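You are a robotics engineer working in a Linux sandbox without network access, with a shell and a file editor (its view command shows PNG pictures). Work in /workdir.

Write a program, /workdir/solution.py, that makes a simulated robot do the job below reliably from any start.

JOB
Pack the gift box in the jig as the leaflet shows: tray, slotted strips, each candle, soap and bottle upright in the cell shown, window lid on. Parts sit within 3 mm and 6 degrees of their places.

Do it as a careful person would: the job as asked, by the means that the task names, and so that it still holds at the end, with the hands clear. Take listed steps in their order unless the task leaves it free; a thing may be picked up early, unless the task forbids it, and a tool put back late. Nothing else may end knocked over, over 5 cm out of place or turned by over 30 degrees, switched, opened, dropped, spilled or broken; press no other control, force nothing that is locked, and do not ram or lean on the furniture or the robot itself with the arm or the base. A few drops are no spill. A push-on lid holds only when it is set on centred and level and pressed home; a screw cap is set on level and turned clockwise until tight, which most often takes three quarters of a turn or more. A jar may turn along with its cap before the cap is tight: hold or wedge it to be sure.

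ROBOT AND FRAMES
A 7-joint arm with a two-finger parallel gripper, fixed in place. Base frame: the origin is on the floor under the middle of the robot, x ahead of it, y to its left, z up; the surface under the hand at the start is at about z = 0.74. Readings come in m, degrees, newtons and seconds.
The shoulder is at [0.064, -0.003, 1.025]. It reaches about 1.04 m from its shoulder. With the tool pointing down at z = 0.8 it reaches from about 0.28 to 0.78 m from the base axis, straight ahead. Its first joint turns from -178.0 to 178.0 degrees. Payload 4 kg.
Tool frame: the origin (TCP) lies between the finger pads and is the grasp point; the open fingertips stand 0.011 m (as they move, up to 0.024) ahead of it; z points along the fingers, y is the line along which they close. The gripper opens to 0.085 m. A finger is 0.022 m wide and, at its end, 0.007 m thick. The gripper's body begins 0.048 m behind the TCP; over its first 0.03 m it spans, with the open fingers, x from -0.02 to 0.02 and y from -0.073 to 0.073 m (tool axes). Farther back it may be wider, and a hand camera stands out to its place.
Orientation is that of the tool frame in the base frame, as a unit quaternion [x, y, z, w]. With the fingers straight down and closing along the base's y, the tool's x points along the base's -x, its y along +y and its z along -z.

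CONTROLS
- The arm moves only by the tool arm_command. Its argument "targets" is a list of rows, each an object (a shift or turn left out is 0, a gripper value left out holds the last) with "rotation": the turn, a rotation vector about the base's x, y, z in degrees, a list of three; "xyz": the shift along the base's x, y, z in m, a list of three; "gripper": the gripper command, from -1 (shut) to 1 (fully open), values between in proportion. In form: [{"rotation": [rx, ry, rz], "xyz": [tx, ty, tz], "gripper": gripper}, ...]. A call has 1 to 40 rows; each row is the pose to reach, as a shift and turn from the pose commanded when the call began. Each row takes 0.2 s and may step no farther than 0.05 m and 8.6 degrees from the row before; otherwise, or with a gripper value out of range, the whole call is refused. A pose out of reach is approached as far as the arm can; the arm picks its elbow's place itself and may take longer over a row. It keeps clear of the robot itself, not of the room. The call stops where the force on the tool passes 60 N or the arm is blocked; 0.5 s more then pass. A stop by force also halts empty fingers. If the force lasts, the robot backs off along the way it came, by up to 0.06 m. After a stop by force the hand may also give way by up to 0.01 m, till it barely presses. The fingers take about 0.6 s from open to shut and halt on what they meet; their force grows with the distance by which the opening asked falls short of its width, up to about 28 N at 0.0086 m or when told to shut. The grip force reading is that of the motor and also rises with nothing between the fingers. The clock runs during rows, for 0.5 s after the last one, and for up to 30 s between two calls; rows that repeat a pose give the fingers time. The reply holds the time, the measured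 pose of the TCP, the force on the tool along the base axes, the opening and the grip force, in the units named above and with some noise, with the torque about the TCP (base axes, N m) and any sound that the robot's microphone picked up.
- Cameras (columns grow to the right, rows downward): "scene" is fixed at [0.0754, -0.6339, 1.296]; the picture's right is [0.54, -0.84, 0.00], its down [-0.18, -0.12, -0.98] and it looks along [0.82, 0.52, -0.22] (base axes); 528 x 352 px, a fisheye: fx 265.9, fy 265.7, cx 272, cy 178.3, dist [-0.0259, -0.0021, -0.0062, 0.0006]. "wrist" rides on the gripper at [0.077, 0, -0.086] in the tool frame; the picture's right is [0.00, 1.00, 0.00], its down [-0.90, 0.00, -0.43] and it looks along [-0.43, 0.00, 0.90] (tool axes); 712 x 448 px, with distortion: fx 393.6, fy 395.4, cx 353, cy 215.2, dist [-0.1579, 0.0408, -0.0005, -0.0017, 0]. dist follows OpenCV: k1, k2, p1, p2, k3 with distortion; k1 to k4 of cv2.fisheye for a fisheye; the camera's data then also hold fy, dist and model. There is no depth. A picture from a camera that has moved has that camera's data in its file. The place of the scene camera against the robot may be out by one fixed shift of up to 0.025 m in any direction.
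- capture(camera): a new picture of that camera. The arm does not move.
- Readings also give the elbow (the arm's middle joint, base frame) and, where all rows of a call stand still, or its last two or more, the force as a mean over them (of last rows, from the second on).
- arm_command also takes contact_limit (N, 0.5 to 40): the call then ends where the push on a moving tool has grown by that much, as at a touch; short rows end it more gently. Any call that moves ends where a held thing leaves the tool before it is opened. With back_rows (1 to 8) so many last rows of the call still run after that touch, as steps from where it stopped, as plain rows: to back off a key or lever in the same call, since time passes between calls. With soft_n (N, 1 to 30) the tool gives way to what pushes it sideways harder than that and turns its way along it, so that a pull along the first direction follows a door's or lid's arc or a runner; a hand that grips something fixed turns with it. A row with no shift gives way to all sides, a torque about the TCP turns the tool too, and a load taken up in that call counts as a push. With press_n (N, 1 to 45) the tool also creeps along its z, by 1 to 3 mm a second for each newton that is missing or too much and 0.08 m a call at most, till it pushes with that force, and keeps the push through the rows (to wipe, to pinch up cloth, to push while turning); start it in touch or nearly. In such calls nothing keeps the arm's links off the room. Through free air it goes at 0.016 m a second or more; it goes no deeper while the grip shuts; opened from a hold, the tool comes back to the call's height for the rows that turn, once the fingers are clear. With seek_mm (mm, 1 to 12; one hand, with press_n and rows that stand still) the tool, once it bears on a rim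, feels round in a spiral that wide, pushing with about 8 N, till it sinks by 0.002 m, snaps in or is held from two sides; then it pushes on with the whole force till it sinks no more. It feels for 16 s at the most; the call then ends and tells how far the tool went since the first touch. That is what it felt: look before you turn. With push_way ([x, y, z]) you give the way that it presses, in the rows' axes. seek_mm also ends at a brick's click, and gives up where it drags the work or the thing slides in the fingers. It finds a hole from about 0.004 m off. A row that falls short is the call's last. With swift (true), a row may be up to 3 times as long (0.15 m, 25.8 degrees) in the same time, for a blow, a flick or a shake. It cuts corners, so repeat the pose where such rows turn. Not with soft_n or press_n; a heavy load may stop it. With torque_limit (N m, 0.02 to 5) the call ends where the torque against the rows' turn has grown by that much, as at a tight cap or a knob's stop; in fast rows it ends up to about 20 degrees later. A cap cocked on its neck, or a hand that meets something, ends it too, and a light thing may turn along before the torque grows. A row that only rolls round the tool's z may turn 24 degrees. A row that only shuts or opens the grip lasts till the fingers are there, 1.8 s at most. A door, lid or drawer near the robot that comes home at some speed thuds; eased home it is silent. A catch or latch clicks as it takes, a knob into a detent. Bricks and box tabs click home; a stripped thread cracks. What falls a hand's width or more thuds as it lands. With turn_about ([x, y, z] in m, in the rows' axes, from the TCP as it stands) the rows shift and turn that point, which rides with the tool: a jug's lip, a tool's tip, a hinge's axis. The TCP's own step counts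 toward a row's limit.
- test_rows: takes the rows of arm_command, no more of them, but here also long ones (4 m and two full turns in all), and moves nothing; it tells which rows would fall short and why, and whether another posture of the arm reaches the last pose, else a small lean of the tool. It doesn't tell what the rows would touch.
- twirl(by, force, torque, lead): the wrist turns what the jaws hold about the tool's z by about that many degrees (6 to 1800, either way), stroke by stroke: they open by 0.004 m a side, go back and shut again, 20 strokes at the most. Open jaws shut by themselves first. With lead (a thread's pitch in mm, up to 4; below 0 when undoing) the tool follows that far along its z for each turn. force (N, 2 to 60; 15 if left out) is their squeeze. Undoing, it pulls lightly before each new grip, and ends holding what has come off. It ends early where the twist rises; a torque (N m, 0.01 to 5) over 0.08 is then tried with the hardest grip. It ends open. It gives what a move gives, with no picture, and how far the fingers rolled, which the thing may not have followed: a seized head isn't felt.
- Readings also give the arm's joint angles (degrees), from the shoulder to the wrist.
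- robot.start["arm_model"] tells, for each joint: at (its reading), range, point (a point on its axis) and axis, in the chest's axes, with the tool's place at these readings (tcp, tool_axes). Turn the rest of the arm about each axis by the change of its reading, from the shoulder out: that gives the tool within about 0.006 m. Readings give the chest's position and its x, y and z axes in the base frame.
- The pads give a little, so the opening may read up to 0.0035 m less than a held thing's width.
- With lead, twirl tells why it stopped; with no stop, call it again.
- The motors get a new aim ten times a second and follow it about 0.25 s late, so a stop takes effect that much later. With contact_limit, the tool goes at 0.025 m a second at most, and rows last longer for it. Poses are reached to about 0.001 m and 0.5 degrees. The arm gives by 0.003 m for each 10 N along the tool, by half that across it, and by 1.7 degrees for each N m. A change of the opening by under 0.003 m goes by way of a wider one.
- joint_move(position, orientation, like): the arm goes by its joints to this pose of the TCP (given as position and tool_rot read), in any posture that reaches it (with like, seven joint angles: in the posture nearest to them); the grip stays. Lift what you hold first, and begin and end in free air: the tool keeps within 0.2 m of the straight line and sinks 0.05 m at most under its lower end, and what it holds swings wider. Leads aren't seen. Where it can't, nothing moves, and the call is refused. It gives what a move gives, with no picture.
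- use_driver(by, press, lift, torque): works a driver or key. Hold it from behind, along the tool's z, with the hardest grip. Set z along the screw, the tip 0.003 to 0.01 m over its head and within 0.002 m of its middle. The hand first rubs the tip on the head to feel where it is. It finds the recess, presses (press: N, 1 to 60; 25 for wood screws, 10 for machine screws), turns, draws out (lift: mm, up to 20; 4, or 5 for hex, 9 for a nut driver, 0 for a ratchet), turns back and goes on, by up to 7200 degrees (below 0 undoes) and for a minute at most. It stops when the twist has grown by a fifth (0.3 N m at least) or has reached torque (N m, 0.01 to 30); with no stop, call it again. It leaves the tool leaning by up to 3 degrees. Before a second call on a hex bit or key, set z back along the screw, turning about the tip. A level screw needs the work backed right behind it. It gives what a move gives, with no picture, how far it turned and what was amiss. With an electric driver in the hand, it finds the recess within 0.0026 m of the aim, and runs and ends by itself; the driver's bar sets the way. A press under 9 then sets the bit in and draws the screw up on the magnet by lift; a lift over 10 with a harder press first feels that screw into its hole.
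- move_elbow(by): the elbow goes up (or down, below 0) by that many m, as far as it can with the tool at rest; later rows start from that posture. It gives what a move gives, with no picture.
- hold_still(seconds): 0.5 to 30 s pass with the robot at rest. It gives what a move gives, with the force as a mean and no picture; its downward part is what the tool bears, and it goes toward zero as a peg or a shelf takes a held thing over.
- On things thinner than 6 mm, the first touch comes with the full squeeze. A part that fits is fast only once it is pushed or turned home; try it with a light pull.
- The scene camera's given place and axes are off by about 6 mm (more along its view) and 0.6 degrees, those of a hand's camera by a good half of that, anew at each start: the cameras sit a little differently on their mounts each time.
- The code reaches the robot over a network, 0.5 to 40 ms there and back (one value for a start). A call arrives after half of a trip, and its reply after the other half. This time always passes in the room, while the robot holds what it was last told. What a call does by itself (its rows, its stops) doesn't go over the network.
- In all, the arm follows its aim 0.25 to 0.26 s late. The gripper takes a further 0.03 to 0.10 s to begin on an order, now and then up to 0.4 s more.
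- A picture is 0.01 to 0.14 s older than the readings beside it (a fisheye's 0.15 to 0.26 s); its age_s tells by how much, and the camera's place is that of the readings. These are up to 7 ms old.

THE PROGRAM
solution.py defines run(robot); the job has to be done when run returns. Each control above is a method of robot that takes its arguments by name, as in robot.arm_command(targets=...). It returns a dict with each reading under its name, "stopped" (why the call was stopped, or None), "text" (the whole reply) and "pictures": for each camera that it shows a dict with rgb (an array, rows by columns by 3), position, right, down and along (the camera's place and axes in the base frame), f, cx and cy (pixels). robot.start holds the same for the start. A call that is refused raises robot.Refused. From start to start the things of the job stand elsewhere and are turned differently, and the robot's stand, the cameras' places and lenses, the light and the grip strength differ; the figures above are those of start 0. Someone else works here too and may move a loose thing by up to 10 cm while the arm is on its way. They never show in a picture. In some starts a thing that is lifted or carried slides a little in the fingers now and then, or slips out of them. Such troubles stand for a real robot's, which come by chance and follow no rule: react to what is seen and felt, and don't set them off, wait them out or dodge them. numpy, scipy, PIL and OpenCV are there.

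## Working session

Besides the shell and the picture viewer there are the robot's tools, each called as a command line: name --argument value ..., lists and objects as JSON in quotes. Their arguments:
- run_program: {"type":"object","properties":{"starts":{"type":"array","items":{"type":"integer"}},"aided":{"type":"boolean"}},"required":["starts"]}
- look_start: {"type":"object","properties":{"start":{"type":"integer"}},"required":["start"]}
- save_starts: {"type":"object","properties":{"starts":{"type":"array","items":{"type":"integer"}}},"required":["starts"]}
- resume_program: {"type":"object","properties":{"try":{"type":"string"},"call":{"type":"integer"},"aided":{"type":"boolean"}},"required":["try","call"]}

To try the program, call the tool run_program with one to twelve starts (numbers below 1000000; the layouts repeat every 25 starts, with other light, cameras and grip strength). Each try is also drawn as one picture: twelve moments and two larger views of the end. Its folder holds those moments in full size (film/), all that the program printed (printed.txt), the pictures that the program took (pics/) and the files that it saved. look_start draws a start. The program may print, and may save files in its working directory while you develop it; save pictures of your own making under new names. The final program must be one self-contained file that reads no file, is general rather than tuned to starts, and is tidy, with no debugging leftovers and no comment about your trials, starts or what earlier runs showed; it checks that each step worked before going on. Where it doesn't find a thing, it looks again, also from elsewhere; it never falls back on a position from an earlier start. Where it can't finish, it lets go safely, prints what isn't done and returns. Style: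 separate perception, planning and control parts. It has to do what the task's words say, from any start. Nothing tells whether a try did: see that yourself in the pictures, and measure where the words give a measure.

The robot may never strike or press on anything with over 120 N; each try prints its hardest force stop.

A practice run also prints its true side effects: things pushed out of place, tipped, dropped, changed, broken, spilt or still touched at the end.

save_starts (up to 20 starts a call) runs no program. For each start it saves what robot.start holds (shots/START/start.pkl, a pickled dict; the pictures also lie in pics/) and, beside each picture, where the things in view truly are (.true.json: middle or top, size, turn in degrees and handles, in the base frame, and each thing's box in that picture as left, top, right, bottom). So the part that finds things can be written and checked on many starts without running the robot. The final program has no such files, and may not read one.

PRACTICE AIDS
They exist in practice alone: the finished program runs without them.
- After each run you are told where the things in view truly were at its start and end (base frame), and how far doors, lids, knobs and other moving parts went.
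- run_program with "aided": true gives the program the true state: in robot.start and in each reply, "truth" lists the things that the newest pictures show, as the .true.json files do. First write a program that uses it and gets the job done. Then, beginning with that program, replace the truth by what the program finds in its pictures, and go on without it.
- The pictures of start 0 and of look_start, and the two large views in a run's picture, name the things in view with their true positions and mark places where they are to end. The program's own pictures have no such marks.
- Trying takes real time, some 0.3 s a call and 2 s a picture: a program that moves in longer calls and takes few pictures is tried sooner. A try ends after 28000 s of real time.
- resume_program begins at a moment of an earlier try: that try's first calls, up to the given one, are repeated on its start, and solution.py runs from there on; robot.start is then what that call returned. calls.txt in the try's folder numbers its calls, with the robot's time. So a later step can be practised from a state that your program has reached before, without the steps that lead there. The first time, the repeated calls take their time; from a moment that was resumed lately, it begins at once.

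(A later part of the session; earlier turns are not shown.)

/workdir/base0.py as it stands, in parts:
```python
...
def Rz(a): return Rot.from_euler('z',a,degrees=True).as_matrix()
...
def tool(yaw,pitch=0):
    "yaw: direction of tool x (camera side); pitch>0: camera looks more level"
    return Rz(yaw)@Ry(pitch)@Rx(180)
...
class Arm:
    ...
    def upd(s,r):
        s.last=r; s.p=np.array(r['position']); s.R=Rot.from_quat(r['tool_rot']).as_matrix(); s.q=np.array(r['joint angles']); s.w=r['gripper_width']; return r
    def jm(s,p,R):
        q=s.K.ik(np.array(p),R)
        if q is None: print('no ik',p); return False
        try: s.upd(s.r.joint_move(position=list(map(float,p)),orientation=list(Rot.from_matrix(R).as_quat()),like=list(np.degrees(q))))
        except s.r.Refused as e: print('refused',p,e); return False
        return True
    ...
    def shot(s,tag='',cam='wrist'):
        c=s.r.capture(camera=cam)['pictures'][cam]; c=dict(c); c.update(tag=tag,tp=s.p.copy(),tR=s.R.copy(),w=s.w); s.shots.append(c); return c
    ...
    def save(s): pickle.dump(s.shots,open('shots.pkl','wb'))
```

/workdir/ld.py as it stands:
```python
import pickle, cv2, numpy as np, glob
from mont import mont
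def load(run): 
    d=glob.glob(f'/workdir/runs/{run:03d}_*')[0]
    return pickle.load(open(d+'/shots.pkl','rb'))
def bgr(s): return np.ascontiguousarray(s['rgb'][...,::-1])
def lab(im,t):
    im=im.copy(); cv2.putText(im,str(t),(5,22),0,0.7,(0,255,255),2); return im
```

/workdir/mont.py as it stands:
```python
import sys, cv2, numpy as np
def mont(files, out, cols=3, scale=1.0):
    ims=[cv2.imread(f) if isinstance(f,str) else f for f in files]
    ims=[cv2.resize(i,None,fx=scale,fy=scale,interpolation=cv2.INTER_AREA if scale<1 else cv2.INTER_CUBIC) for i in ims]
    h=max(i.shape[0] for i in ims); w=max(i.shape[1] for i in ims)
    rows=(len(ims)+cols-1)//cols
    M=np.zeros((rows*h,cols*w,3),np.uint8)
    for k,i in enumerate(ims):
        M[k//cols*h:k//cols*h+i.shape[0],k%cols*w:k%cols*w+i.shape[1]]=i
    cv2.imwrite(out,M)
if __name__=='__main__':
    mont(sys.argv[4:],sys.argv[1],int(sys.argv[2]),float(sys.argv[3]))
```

View /workdir/v/a.png

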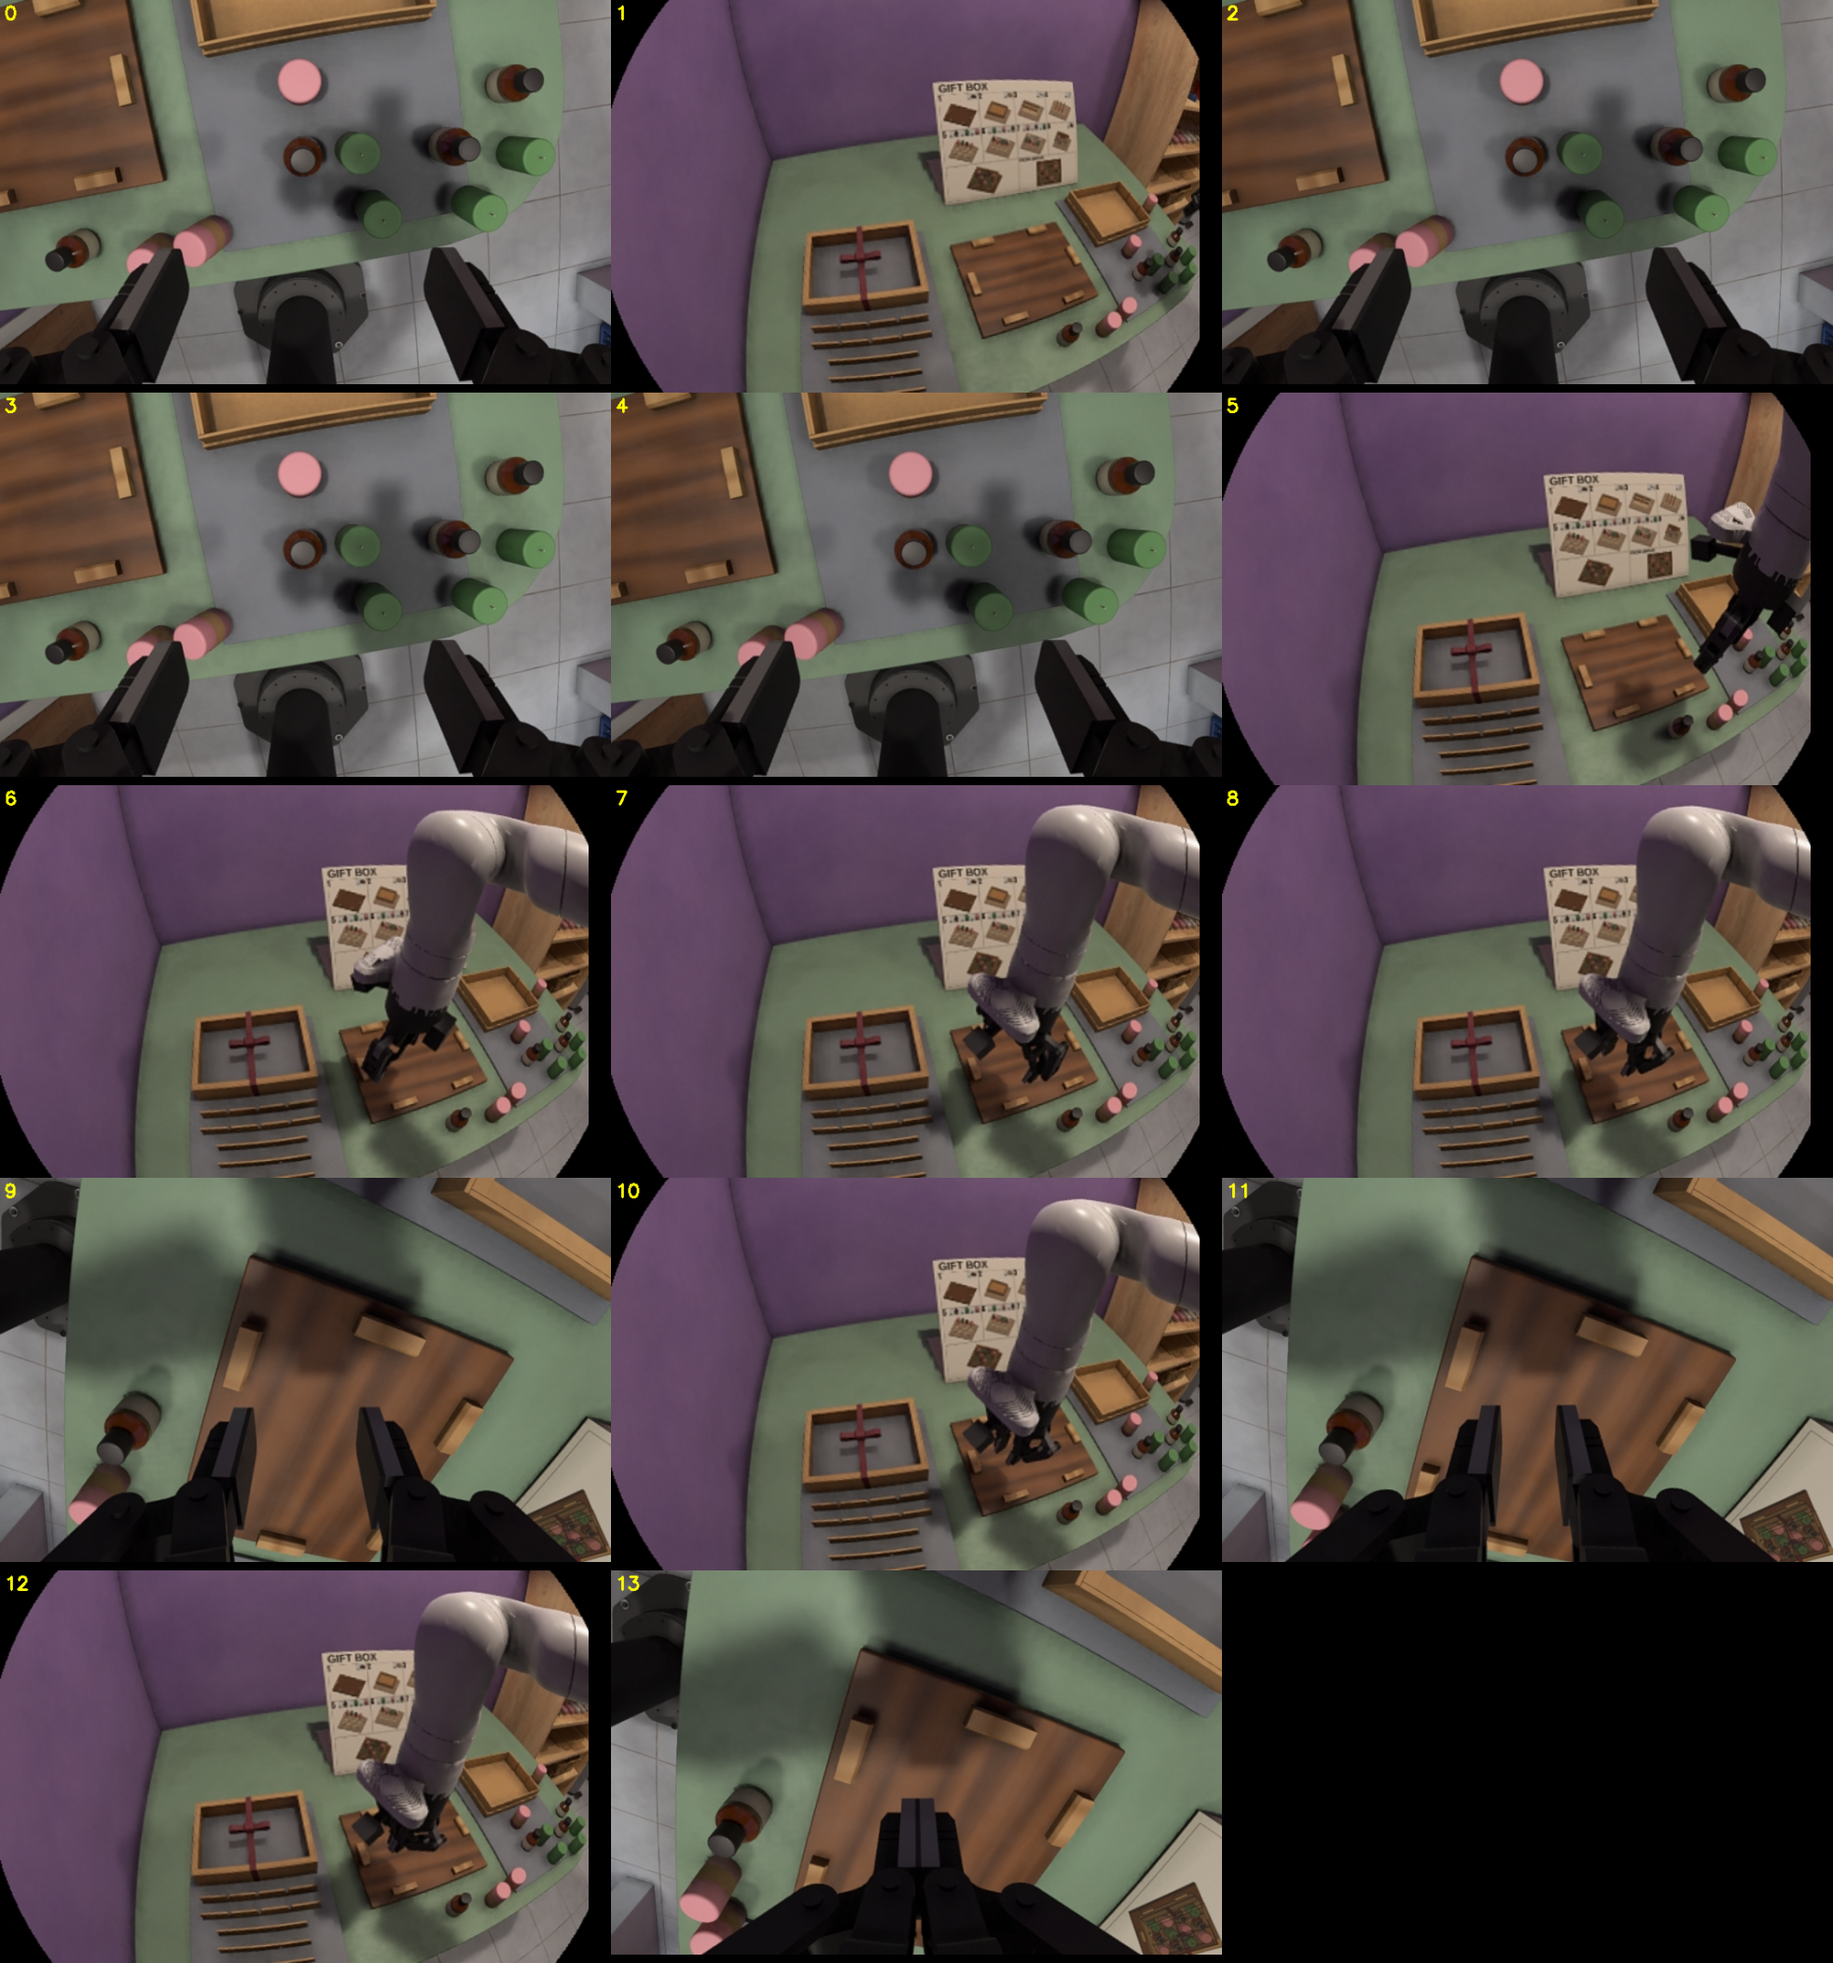

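```bash
cd /workdir; head -8 runs/006*/printed.txt; python3 -c "
from ld import *
S=load(6)
z=lambda i,x,y:cv2.resize(bgr(S[i])[y:y+200,x:x+200],None,fx=4,fy=4,interpolation=cv2.INTER_CUBIC)
g=lambda a:(255*(a/255.)**0.6).astype('uint8')
mont([g(z(5,328,70)),g(z(6,260,100)),g(z(7,260,100)),g(z(12,260,100))],'v/b.png',2)
"
cat base0.py > solution.py; cat >> solution.py <<'E'
def run(robot):
    A=Arm(robot); t0=time.time()
    def T(n): print(n,round(time.time()-t0,1),A.last['time'],A.p,A.q,A.last['tool_rot'],A.last['stopped'])
    c=np.array(robot.start['pictures']['scene']['position'])
    for p,t in [([0.55,-0.05,1.15],c),([0.5,-0.05,1.25],[0.2,0.4,1.6]),([0.62,0.15,1.05],c)]:
        d=np.array(t)-p; d/=np.linalg.norm(d); done=False
        for roll in (0,90,180,270,45,135,225,315):
            r=np.cross(d,[0,0,1]); r/=np.linalg.norm(r); C=np.array([r,np.cross(d,r),d]).T@Rz(roll)
            TC=np.array([[0,1,0],[-.903,0,-.43],[-.43,0,.903]]).T
            R=Rot.from_matrix(C@TC.T)
            try:
                A.upd(robot.joint_move(position=p,orientation=list(R.as_quat()))); T('jm'); A.shot('b'); break
            except robot.Refused as e: print(e)
    A.jm([0.6,0.1,0.9],tool(0,0)); T('jm')
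    tgt=np.array([0.6,0.1,0.88]); cmd=np.array([0.6,0.1,0.9])
    for k in range(6):
        for tgt in ([0.6,0.1,0.85],[0.62,0.13,0.85]) if k<2 else [cmd+[0.0005,0,0]]:
            tgt=np.array(tgt); A.upd(robot.arm_command(targets=[dict(xyz=list((tgt-cmd)*f)) for f in (0.5,1)])); cmd=tgt; print('err',(A.p-cmd)*1000,A.last['wrist_force'],A.last['moment'])
            A.upd(robot.arm_command(targets=[dict(xyz=[0,0,0])])); print('   still',(A.p-cmd)*1000,A.last['wrist_force'],A.last['moment'])
    for k in range(6):
        d=np.array([0,0,-0.004])
        A.upd(robot.arm_command(targets=[dict(xyz=list(d*f)) for f in (0.5,1)],contact_limit=3)); cmd=cmd+d; print('down',(A.p-cmd)*1000,A.last['time'])
    A.save()
E
```

```text
lin 1.0 1.1 [0.3213 0.2174 1.036 ] [ 35.6   5.6  -4.2 102.5   0.3  71.7 140.1] [0.001, 1.0, 0.002, 0.0] None
hold 1.9 2.2 [0.3213 0.2174 1.0361] [ 35.7   5.7  -4.2 102.4   0.4  71.9 139.9] [0.0, 1.0, 0.0, 0.0] None
hold 2.6 3.2 [0.3212 0.2174 1.0361] [ 35.7   5.7  -4.2 102.4   0.4  71.9 139.9] [0.0, 1.0, 0.0, 0.0] None
hold 3.5 4.2 [0.3212 0.2174 1.0361] [ 35.7   5.7  -4.2 102.4   0.4  71.9 139.9] [0.0, 1.0, 0.0, 0.0] None
1mm 4.1 4.9 [0.3207 0.2191 1.0365] [ 35.9   5.8  -4.4 102.3   0.5  71.9 139.6] [0.0, 1.0, 0.0, 0.0] None
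.5mm 4.8 5.6 [0.3217 0.2197 1.0365] [ 35.9   6.   -4.4 102.1   0.5  71.9 139.7] [0.0, 1.0, 0.0, 0.0] None
-.5mm 6.2 6.4 [0.3216 0.2189 1.0366] [ 35.8   5.9  -4.3 102.2   0.5  71.9 139.8] [0.0, 1.0, 0.0, 0.0] None
0mm 6.8 7.1 [0.3216 0.219  1.0367] [ 35.8   5.9  -4.3 102.2   0.5  71.9 139.8] [0.0, 1.0, 0.0, 0.0] None
```

run_program --starts '[2]'

```text
start 2: the program ran to its end; ended at 40 s after 38 calls; force stops 0; side effects: none; picture: runs/007_start2/film.png
truly, at the start (base frame, m): kraft tray middle [0.768, -0.137, 0.766], turned -90.0 degrees; long strip middle [0.602, 0.525, 0.762], turned -93.0 degrees; long strip middle [0.635, 0.523, 0.762], turned -93.0 degrees; short strip middle [0.503, 0.529, 0.762], turned -93.0 degrees; short strip middle [0.536, 0.528, 0.762], turned -93.0 degrees; short strip middle [0.569, 0.526, 0.762], turned -93.0 degrees; green candle middle [0.566, -0.154, 0.772], turned 89.0 degrees; oil bottle middle [0.57, -0.102, 0.776], turned -90.0 degrees; pink soap middle [0.493, 0.074, 0.767], turned 123.0 degrees; green candle middle [0.488, -0.273, 0.772], turned -90.0 degrees; oil bottle middle [0.513, 0.168, 0.77], turned -19.0 degrees; pink soap middle [0.749, -0.324, 0.767], turned 64.0 degrees; green candle middle [0.533, -0.334, 0.766], turned 85.0 degrees; oil bottle middle [0.608, -0.327, 0.77], turned -155.0 degrees; pink soap middle [0.504, 0.013, 0.771], turned -56.0 degrees; green candle middle [0.502, -0.166, 0.772], turned -117.0 degrees
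truly, at the end (base frame, m): kraft tray middle [0.768, -0.137, 0.766], turned -90.0 degrees; long strip middle [0.602, 0.525, 0.762], turned -93.0 degrees; long strip middle [0.635, 0.523, 0.762], turned -93.0 degrees; short strip middle [0.503, 0.529, 0.762], turned -93.0 degrees; short strip middle [0.536, 0.528, 0.762], turned -93.0 degrees; short strip middle [0.569, 0.526, 0.762], turned -93.0 degrees; green candle middle [0.566, -0.154, 0.772], turned 89.0 degrees; oil bottle middle [0.57, -0.102, 0.776], turned -90.0 degrees; pink soap middle [0.493, 0.074, 0.767], turned 123.0 degrees; green candle middle [0.488, -0.273, 0.772], turned -90.0 degrees; oil bottle middle [0.513, 0.168, 0.77], turned -19.0 degrees; pink soap middle [0.749, -0.324, 0.767], turned 64.0 degrees; green candle middle [0.533, -0.334, 0.766], turned 85.0 degrees; oil bottle middle [0.608, -0.327, 0.77], turned -155.0 degrees; pink soap middle [0.504, 0.013, 0.771], turned -56.0 degrees; green candle middle [0.502, -0.166, 0.772], turned -117.0 degrees
it found no way there; nothing moved
it found no way there; nothing moved
jm 9.3 11.7 [ 0.5506 -0.0501  1.15  ] [-48.4  68.5 -71.7  41.7 -16.3 112.9 -89.9] [0.61, -0.483, -0.493, -0.389] None
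it found no way there; nothing moved
it found no way there; nothing moved
it found no way there; nothing moved
it found no way there; nothing moved
it found no way there; nothing moved
jm 14.0 14.3 [ 0.5002 -0.0503  1.2502] [-56.4  67.9 -71.1  58.2 -41.9 108.4 -53.5] [-0.587, 0.196, 0.438, 0.652] None
it found no way there; nothing moved
it found no way there; nothing moved
jm 17.7 16.9 [0.6196 0.1501 1.05  ] [-16.6  89.9 -82.   19.1 -11.5 117.8 -89.6] [-0.587, 0.339, 0.636, 0.368] None
jm 22.1 21.7 [0.6    0.0998 0.9   ] [ 10.3  39.6   0.1  76.7  -0.2  63.8 -10.3] [1.0, -0.001, -0.002, -0.001] None
err [-0.1  0.  -1.5] [0.0, -0.2, 0.6] [-0.01, -0.02, 0.01]
   still [-0.2 -0.1 -1.5] [0.7, 0.3, 0.6] [-0.03, -0.02, 0.01]
err [1.2 0.6 0.1] [0.1, 0.8, -0.3] [-0.01, -0.01, 0.01]
   still [1.1 0.5 0.4] [0.0, -1.1, 0.9] [0.0, 0.0, 0.03]
err [1.4 0.2 2.2] [0.2, -0.3, -0.2] [0.04, 0.03, 0.03]
   still [1.5 0.6 1.3] [-0.2, 0.5, -0.5] [0.03, 0.02, 0.01]
err [-0.1  0.   1. ] [0.9, -0.1, -0.1] [-0.03, -0.01, 0.0]
   still [0.  0.2 1.4] [0.9, -0.4, 0.3] [-0.01, 0.0, 0.0]
err [0.5 0.  0.4] [-0.8, 0.1, 0.5] [-0.02, -0.01, 0.02]
   still [0.6 0.  0.7] [0.3, 0.5, 0.2] [0.02, -0.02, 0.02]
err [0.1 0.  0.6] [0.1, 0.2, 0.1] [0.01, -0.01, 0.02]
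   still [0.  0.  0.6] [0.7, 0.1, 0.1] [0.03, -0.01, 0.01]
err [0.7 0.8 0.4] [-0.4, -0.3, -0.5] [-0.01, 0.02, -0.02]
   still [0.7 0.7 0.5] [-0.5, 0.4, 0.6] [0.02, 0.02, -0.02]
err [0.3 0.7 0.5] [-0.5, -1.1, -0.1] [0.0, 0.02, -0.02]
   still [0.2 0.7 0.5] [-0.2, 0.2, 0.7] [0.0, 0.01, 0.0]
down [-0.3 -0.1  0.7] 35.8
down [ 0.  -0.2  0. ] 36.7
down [ 0.2  0.  -0.8] 37.6
down [ 0.3 -1.   0. ] 38.6
down [ 0.4  0.  -1.2] 39.5
down [-0.3  0.  -0.5] 40.4
```

```bash
cd /workdir; cat runs/007*/printed.txt; python3 -c "
from ld import *
S=load(7)
mont([lab(bgr(s),i) for i,s in enumerate(S)],'v/a.png',2,1)
"
```

```text
it found no way there; nothing moved
it found no way there; nothing moved
jm 9.3 11.7 [ 0.5506 -0.0501  1.15  ] [-48.4  68.5 -71.7  41.7 -16.3 112.9 -89.9] [0.61, -0.483, -0.493, -0.389] None
it found no way there; nothing moved
it found no way there; nothing moved
it found no way there; nothing moved
it found no way there; nothing moved
it found no way there; nothing moved
jm 14.0 14.3 [ 0.5002 -0.0503  1.2502] [-56.4  67.9 -71.1  58.2 -41.9 108.4 -53.5] [-0.587, 0.196, 0.438, 0.652] None
it found no way there; nothing moved
it found no way there; nothing moved
jm 17.7 16.9 [0.6196 0.1501 1.05  ] [-16.6  89.9 -82.   19.1 -11.5 117.8 -89.6] [-0.587, 0.339, 0.636, 0.368] None
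jm 22.1 21.7 [0.6    0.0998 0.9   ] [ 10.3  39.6   0.1  76.7  -0.2  63.8 -10.3] [1.0, -0.001, -0.002, -0.001] None
err [-0.1  0.  -1.5] [0.0, -0.2, 0.6] [-0.01, -0.02, 0.01]
   still [-0.2 -0.1 -1.5] [0.7, 0.3, 0.6] [-0.03, -0.02, 0.01]
err [1.2 0.6 0.1] [0.1, 0.8, -0.3] [-0.01, -0.01, 0.01]
   still [1.1 0.5 0.4] [0.0, -1.1, 0.9] [0.0, 0.0, 0.03]
err [1.4 0.2 2.2] [0.2, -0.3, -0.2] [0.04, 0.03, 0.03]
   still [1.5 0.6 1.3] [-0.2, 0.5, -0.5] [0.03, 0.02, 0.01]
err [-0.1  0.   1. ] [0.9, -0.1, -0.1] [-0.03, -0.01, 0.0]
   still [0.  0.2 1.4] [0.9, -0.4, 0.3] [-0.01, 0.0, 0.0]
err [0.5 0.  0.4] [-0.8, 0.1, 0.5] [-0.02, -0.01, 0.02]
   still [0.6 0.  0.7] [0.3, 0.5, 0.2] [0.02, -0.02, 0.02]
err [0.1 0.  0.6] [0.1, 0.2, 0.1] [0.01, -0.01, 0.02]
   still [0.  0.  0.6] [0.7, 0.1, 0.1] [0.03, -0.01, 0.01]
err [0.7 0.8 0.4] [-0.4, -0.3, -0.5] [-0.01, 0.02, -0.02]
   still [0.7 0.7 0.5] [-0.5, 0.4, 0.6] [0.02, 0.02, -0.02]
err [0.3 0.7 0.5] [-0.5, -1.1, -0.1] [0.0, 0.02, -0.02]
   still [0.2 0.7 0.5] [-0.2, 0.2, 0.7] [0.0, 0.01, 0.0]
down [-0.3 -0.1  0.7] 35.8
down [ 0.  -0.2  0. ] 36.7
down [ 0.2  0.  -0.8] 37.6
down [ 0.3 -1.   0. ] 38.6
down [ 0.4  0.  -1.2] 39.5
down [-0.3  0.  -0.5] 40.4
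```

View /workdir/v/a.png

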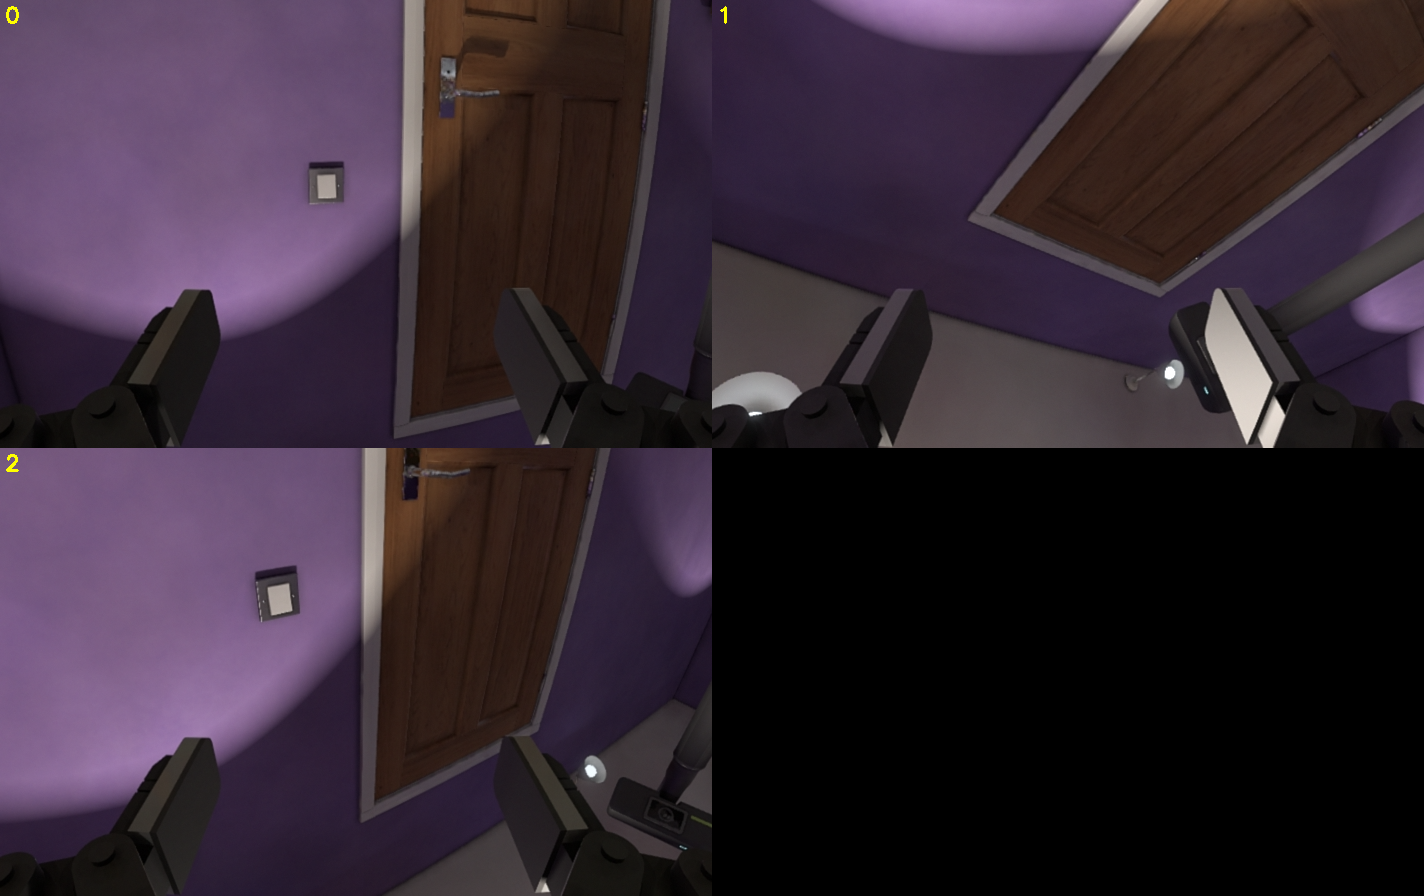

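View /workdir/v/b.png

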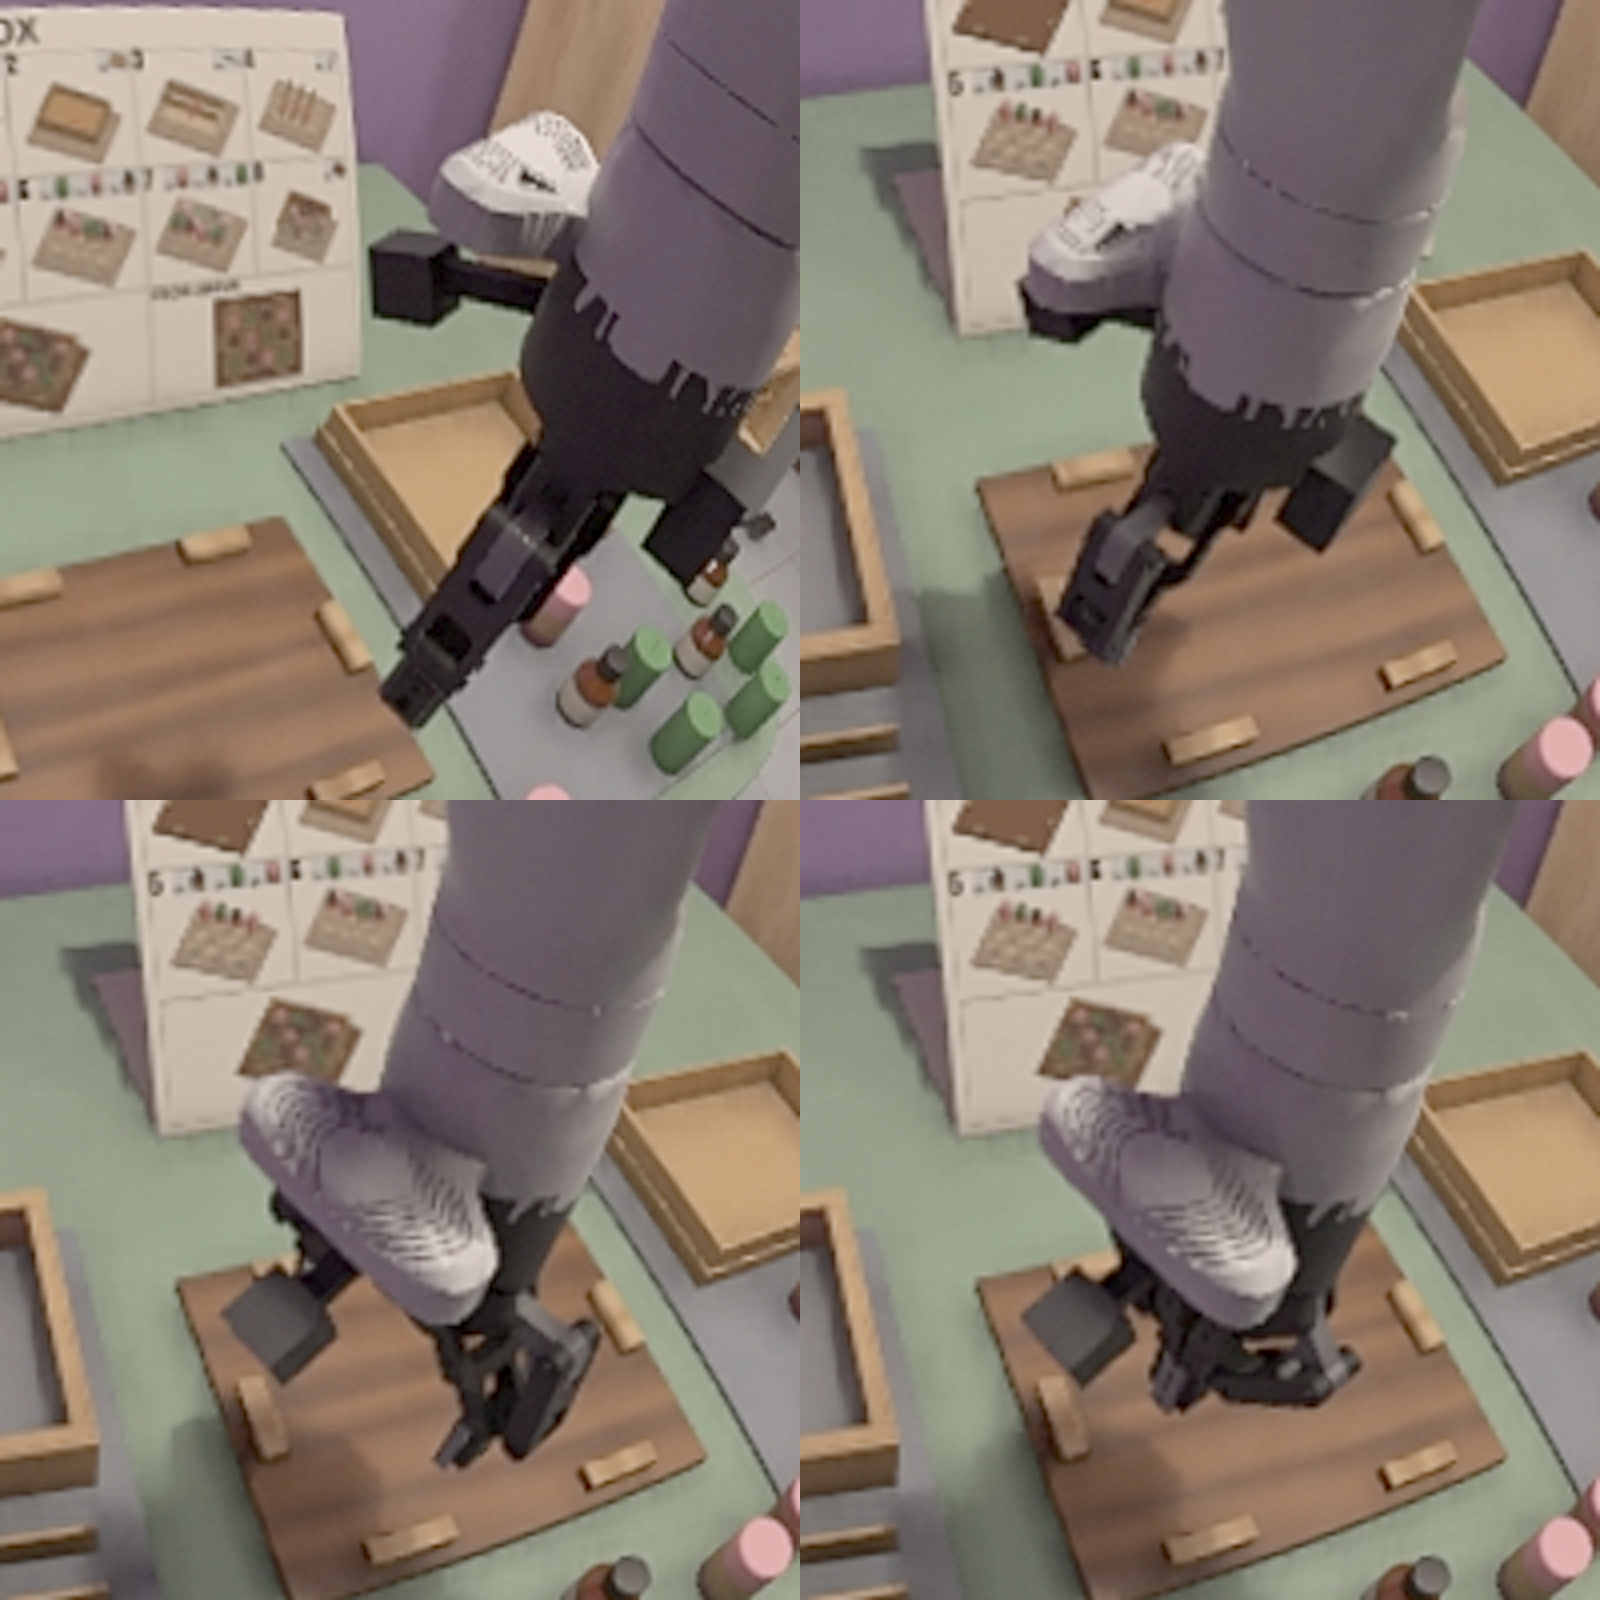

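```bash
cd /workdir; mkdir -p exp; cat > exp/base1.py <<'E'
import numpy as np, pickle, time
from scipy.spatial.transform import Rotation as Rot
np.set_printoptions(precision=4,suppress=True,linewidth=150)
def Rz(a): return Rot.from_euler('z',a,degrees=True).as_matrix()
def Ry(a): return Rot.from_euler('y',a,degrees=True).as_matrix()
def Rx(a): return Rot.from_euler('x',a,degrees=True).as_matrix()
def tool(yaw,pitch=0,roll=0): return Rz(yaw)@Ry(pitch)@Rx(180+roll)
def wrap(a): return (a+180)%360-180
CAM=np.array([0.077,0,-0.086]); ALONG=np.array([-0.43,0,0.903])
S0=np.array([0.06,0,1.025])
def coords(p,R):
    az=np.degrees(np.arctan2(p[1],p[0]-0.06)); y,pi,ro=Rot.from_matrix(R@Rx(180)).as_euler('ZYX',degrees=True)
    return np.array([az,np.hypot(p[0]-0.06,p[1]),p[2],wrap(y-az),pi,ro])
def uncoords(c):
    a=np.radians(c[0]); return np.array([0.06+c[1]*np.cos(a),c[1]*np.sin(a),c[2]]),tool(c[0]+c[3],c[4],c[5])
class Arm:
    def __init__(s,robot):
        s.r=robot; s.upd(robot.start); s.sync(); s.shots=[]; s.t0=time.time()
    def sync(s): s.cp,s.cR=s.p.copy(),s.R.copy()
    def upd(s,r):
        s.last=r; s.p=np.array(r['position']); s.R=Rot.from_quat(r['tool_rot']).as_matrix(); s.q=np.array(r['joint angles']); s.w=r['gripper_width']; s.F=np.array(r['wrist_force']); s.M=np.array(r['moment']); return r
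    def T(s,n=''): print(n,'t',round(time.time()-s.t0),s.last['time'],s.p,'e',((s.p-s.cp)*1000).round(1),np.degrees(Rot.from_matrix(s.R@s.cR.T).as_rotvec()).round(1),'q',s.q,'w',s.w,'F',s.F,s.M,s.last['stopped'])
    def jm(s,p,R):
        c=coords(p,R)
        s.upd(s.r.joint_move(position=list(map(float,p)),orientation=list(Rot.from_matrix(R).as_quat()),like=[c[0],25,0,70,0,70,c[3]])); s.cp,s.cR=np.array(p,float),R
    def send(s,poses,g=None,**kw):
        while poses:
            rows=[]
            for p,R in poses[:40]:
                w=Rot.from_matrix(R@s.cR.T).as_rotvec(degrees=True)
                if np.linalg.norm(w)>165: break
                rows.append(dict(xyz=list(p-s.cp),rotation=list(w)))
                if g is not None: rows[-1]['gripper']=float(np.clip(g/0.0425-1,-1,1))
            s.upd(s.r.arm_command(targets=rows,**kw)); s.cp,s.cR=poses[len(rows)-1]; poses=poses[len(rows):]
            if s.last['stopped'] or np.linalg.norm(s.p-s.cp)>0.006: s.T('STOP'); s.sync(); return False
        return True
    def arc(s,p,R,**kw):
        a,b=coords(s.cp,s.cR),coords(p,R); d=b-a
        n=int(max(1,np.ceil(np.hypot(np.radians(d[0])*max(a[1],b[1]),np.hypot(d[1],d[2]))/0.046),np.ceil((np.linalg.norm([d[0]+d[3],d[4],d[5]]))/8)))
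        return s.send([uncoords(a+d*k/n) for k in range(1,n+1)]+[(np.array(p,float),R)],**kw)
    def lin(s,p,R=None,step=0.04,**kw):
        R=s.cR if R is None else R
        d=np.array(p)-s.cp; w=Rot.from_matrix(R@s.cR.T).as_rotvec(degrees=True)
        n=int(max(1,np.ceil(np.linalg.norm(d)/step),np.ceil(np.linalg.norm(w)/8)))
        return s.send([(s.cp+d*k/n,Rot.from_rotvec(w*k/n,degrees=True).as_matrix()@s.cR) for k in range(1,n+1)],**kw)
    def grip(s,w): return s.send([(s.cp,s.cR)]*2,g=w)
    def shot(s,tag='',cam='wrist'):
        r=s.r.capture(camera=cam); c=dict(r['pictures'][cam]); c.update(tag=tag,tp=s.p.copy(),tR=s.R.copy(),w=s.w,truth=r.get('truth')); s.shots.append(c); return c
    def camat(s,c,yaw,pitch,tag):
        R=tool(yaw,pitch); s.arc(np.array(c)-R@CAM,R); s.T(tag); return s.shot(tag)
    def view(s,t,dist,yaw,pitch,tag='',up=0.2):
        R=tool(yaw,pitch); a=ALONG+up*np.array([0.903,0,0.43]); a/=np.linalg.norm(a)
        return s.camat(np.array(t)-R@a*dist,yaw,pitch,tag)
    def save(s): pickle.dump(s.shots,open('shots.pkl','wb'))
E
cat exp/base1.py > solution.py; cat >> solution.py <<'E'
def run(robot):
    A=Arm(robot)
    R=tool(30,-25); A.jm(uncoords([30,0.58,1.15,0,0,0])[0],R); A.T('first'); c=A.shot('first')
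    T=[t for t in robot.start['truth']+c['truth'] if t['name']=='long strip']
    t=max(T,key=lambda t:np.hypot(*t['centre'][:2])); yaw=0 if t['yaw']<-70 else 45
    B=Rz(yaw); J=np.array(t['centre'])+B@[0.04,-0.37,0]; J[2]=0.752
    def at(u,v,z): return J+B@[u,v,z]
    def az(p): return np.degrees(np.arctan2(p[1],p[0]-0.06))
    A.camat(at(0.0,0.33,0.42),yaw+10,-33,'left')
    A.camat(at(0.0,-0.15,0.45),yaw,-25,'mid')
    A.camat(at(-0.02,-0.40,0.45),yaw,-25,'right')
    A.camat(at(0.0,-0.17,0.40),yaw-90,-15,'side')
    A.view(J,0.36,yaw-90,-10,'jig',0.1)
    A.view(J,0.34,yaw,-15,'jig')
    A.view(J,0.36,yaw+90,-5,'jig',0.1)
    A.camat(at(-0.06,0,0.30),yaw+150,10,'jig')
    A.camat(at(0.0,-0.02,0.24),yaw+150,25,'leaf')
    A.save()
E
```

```text
(no output)
```

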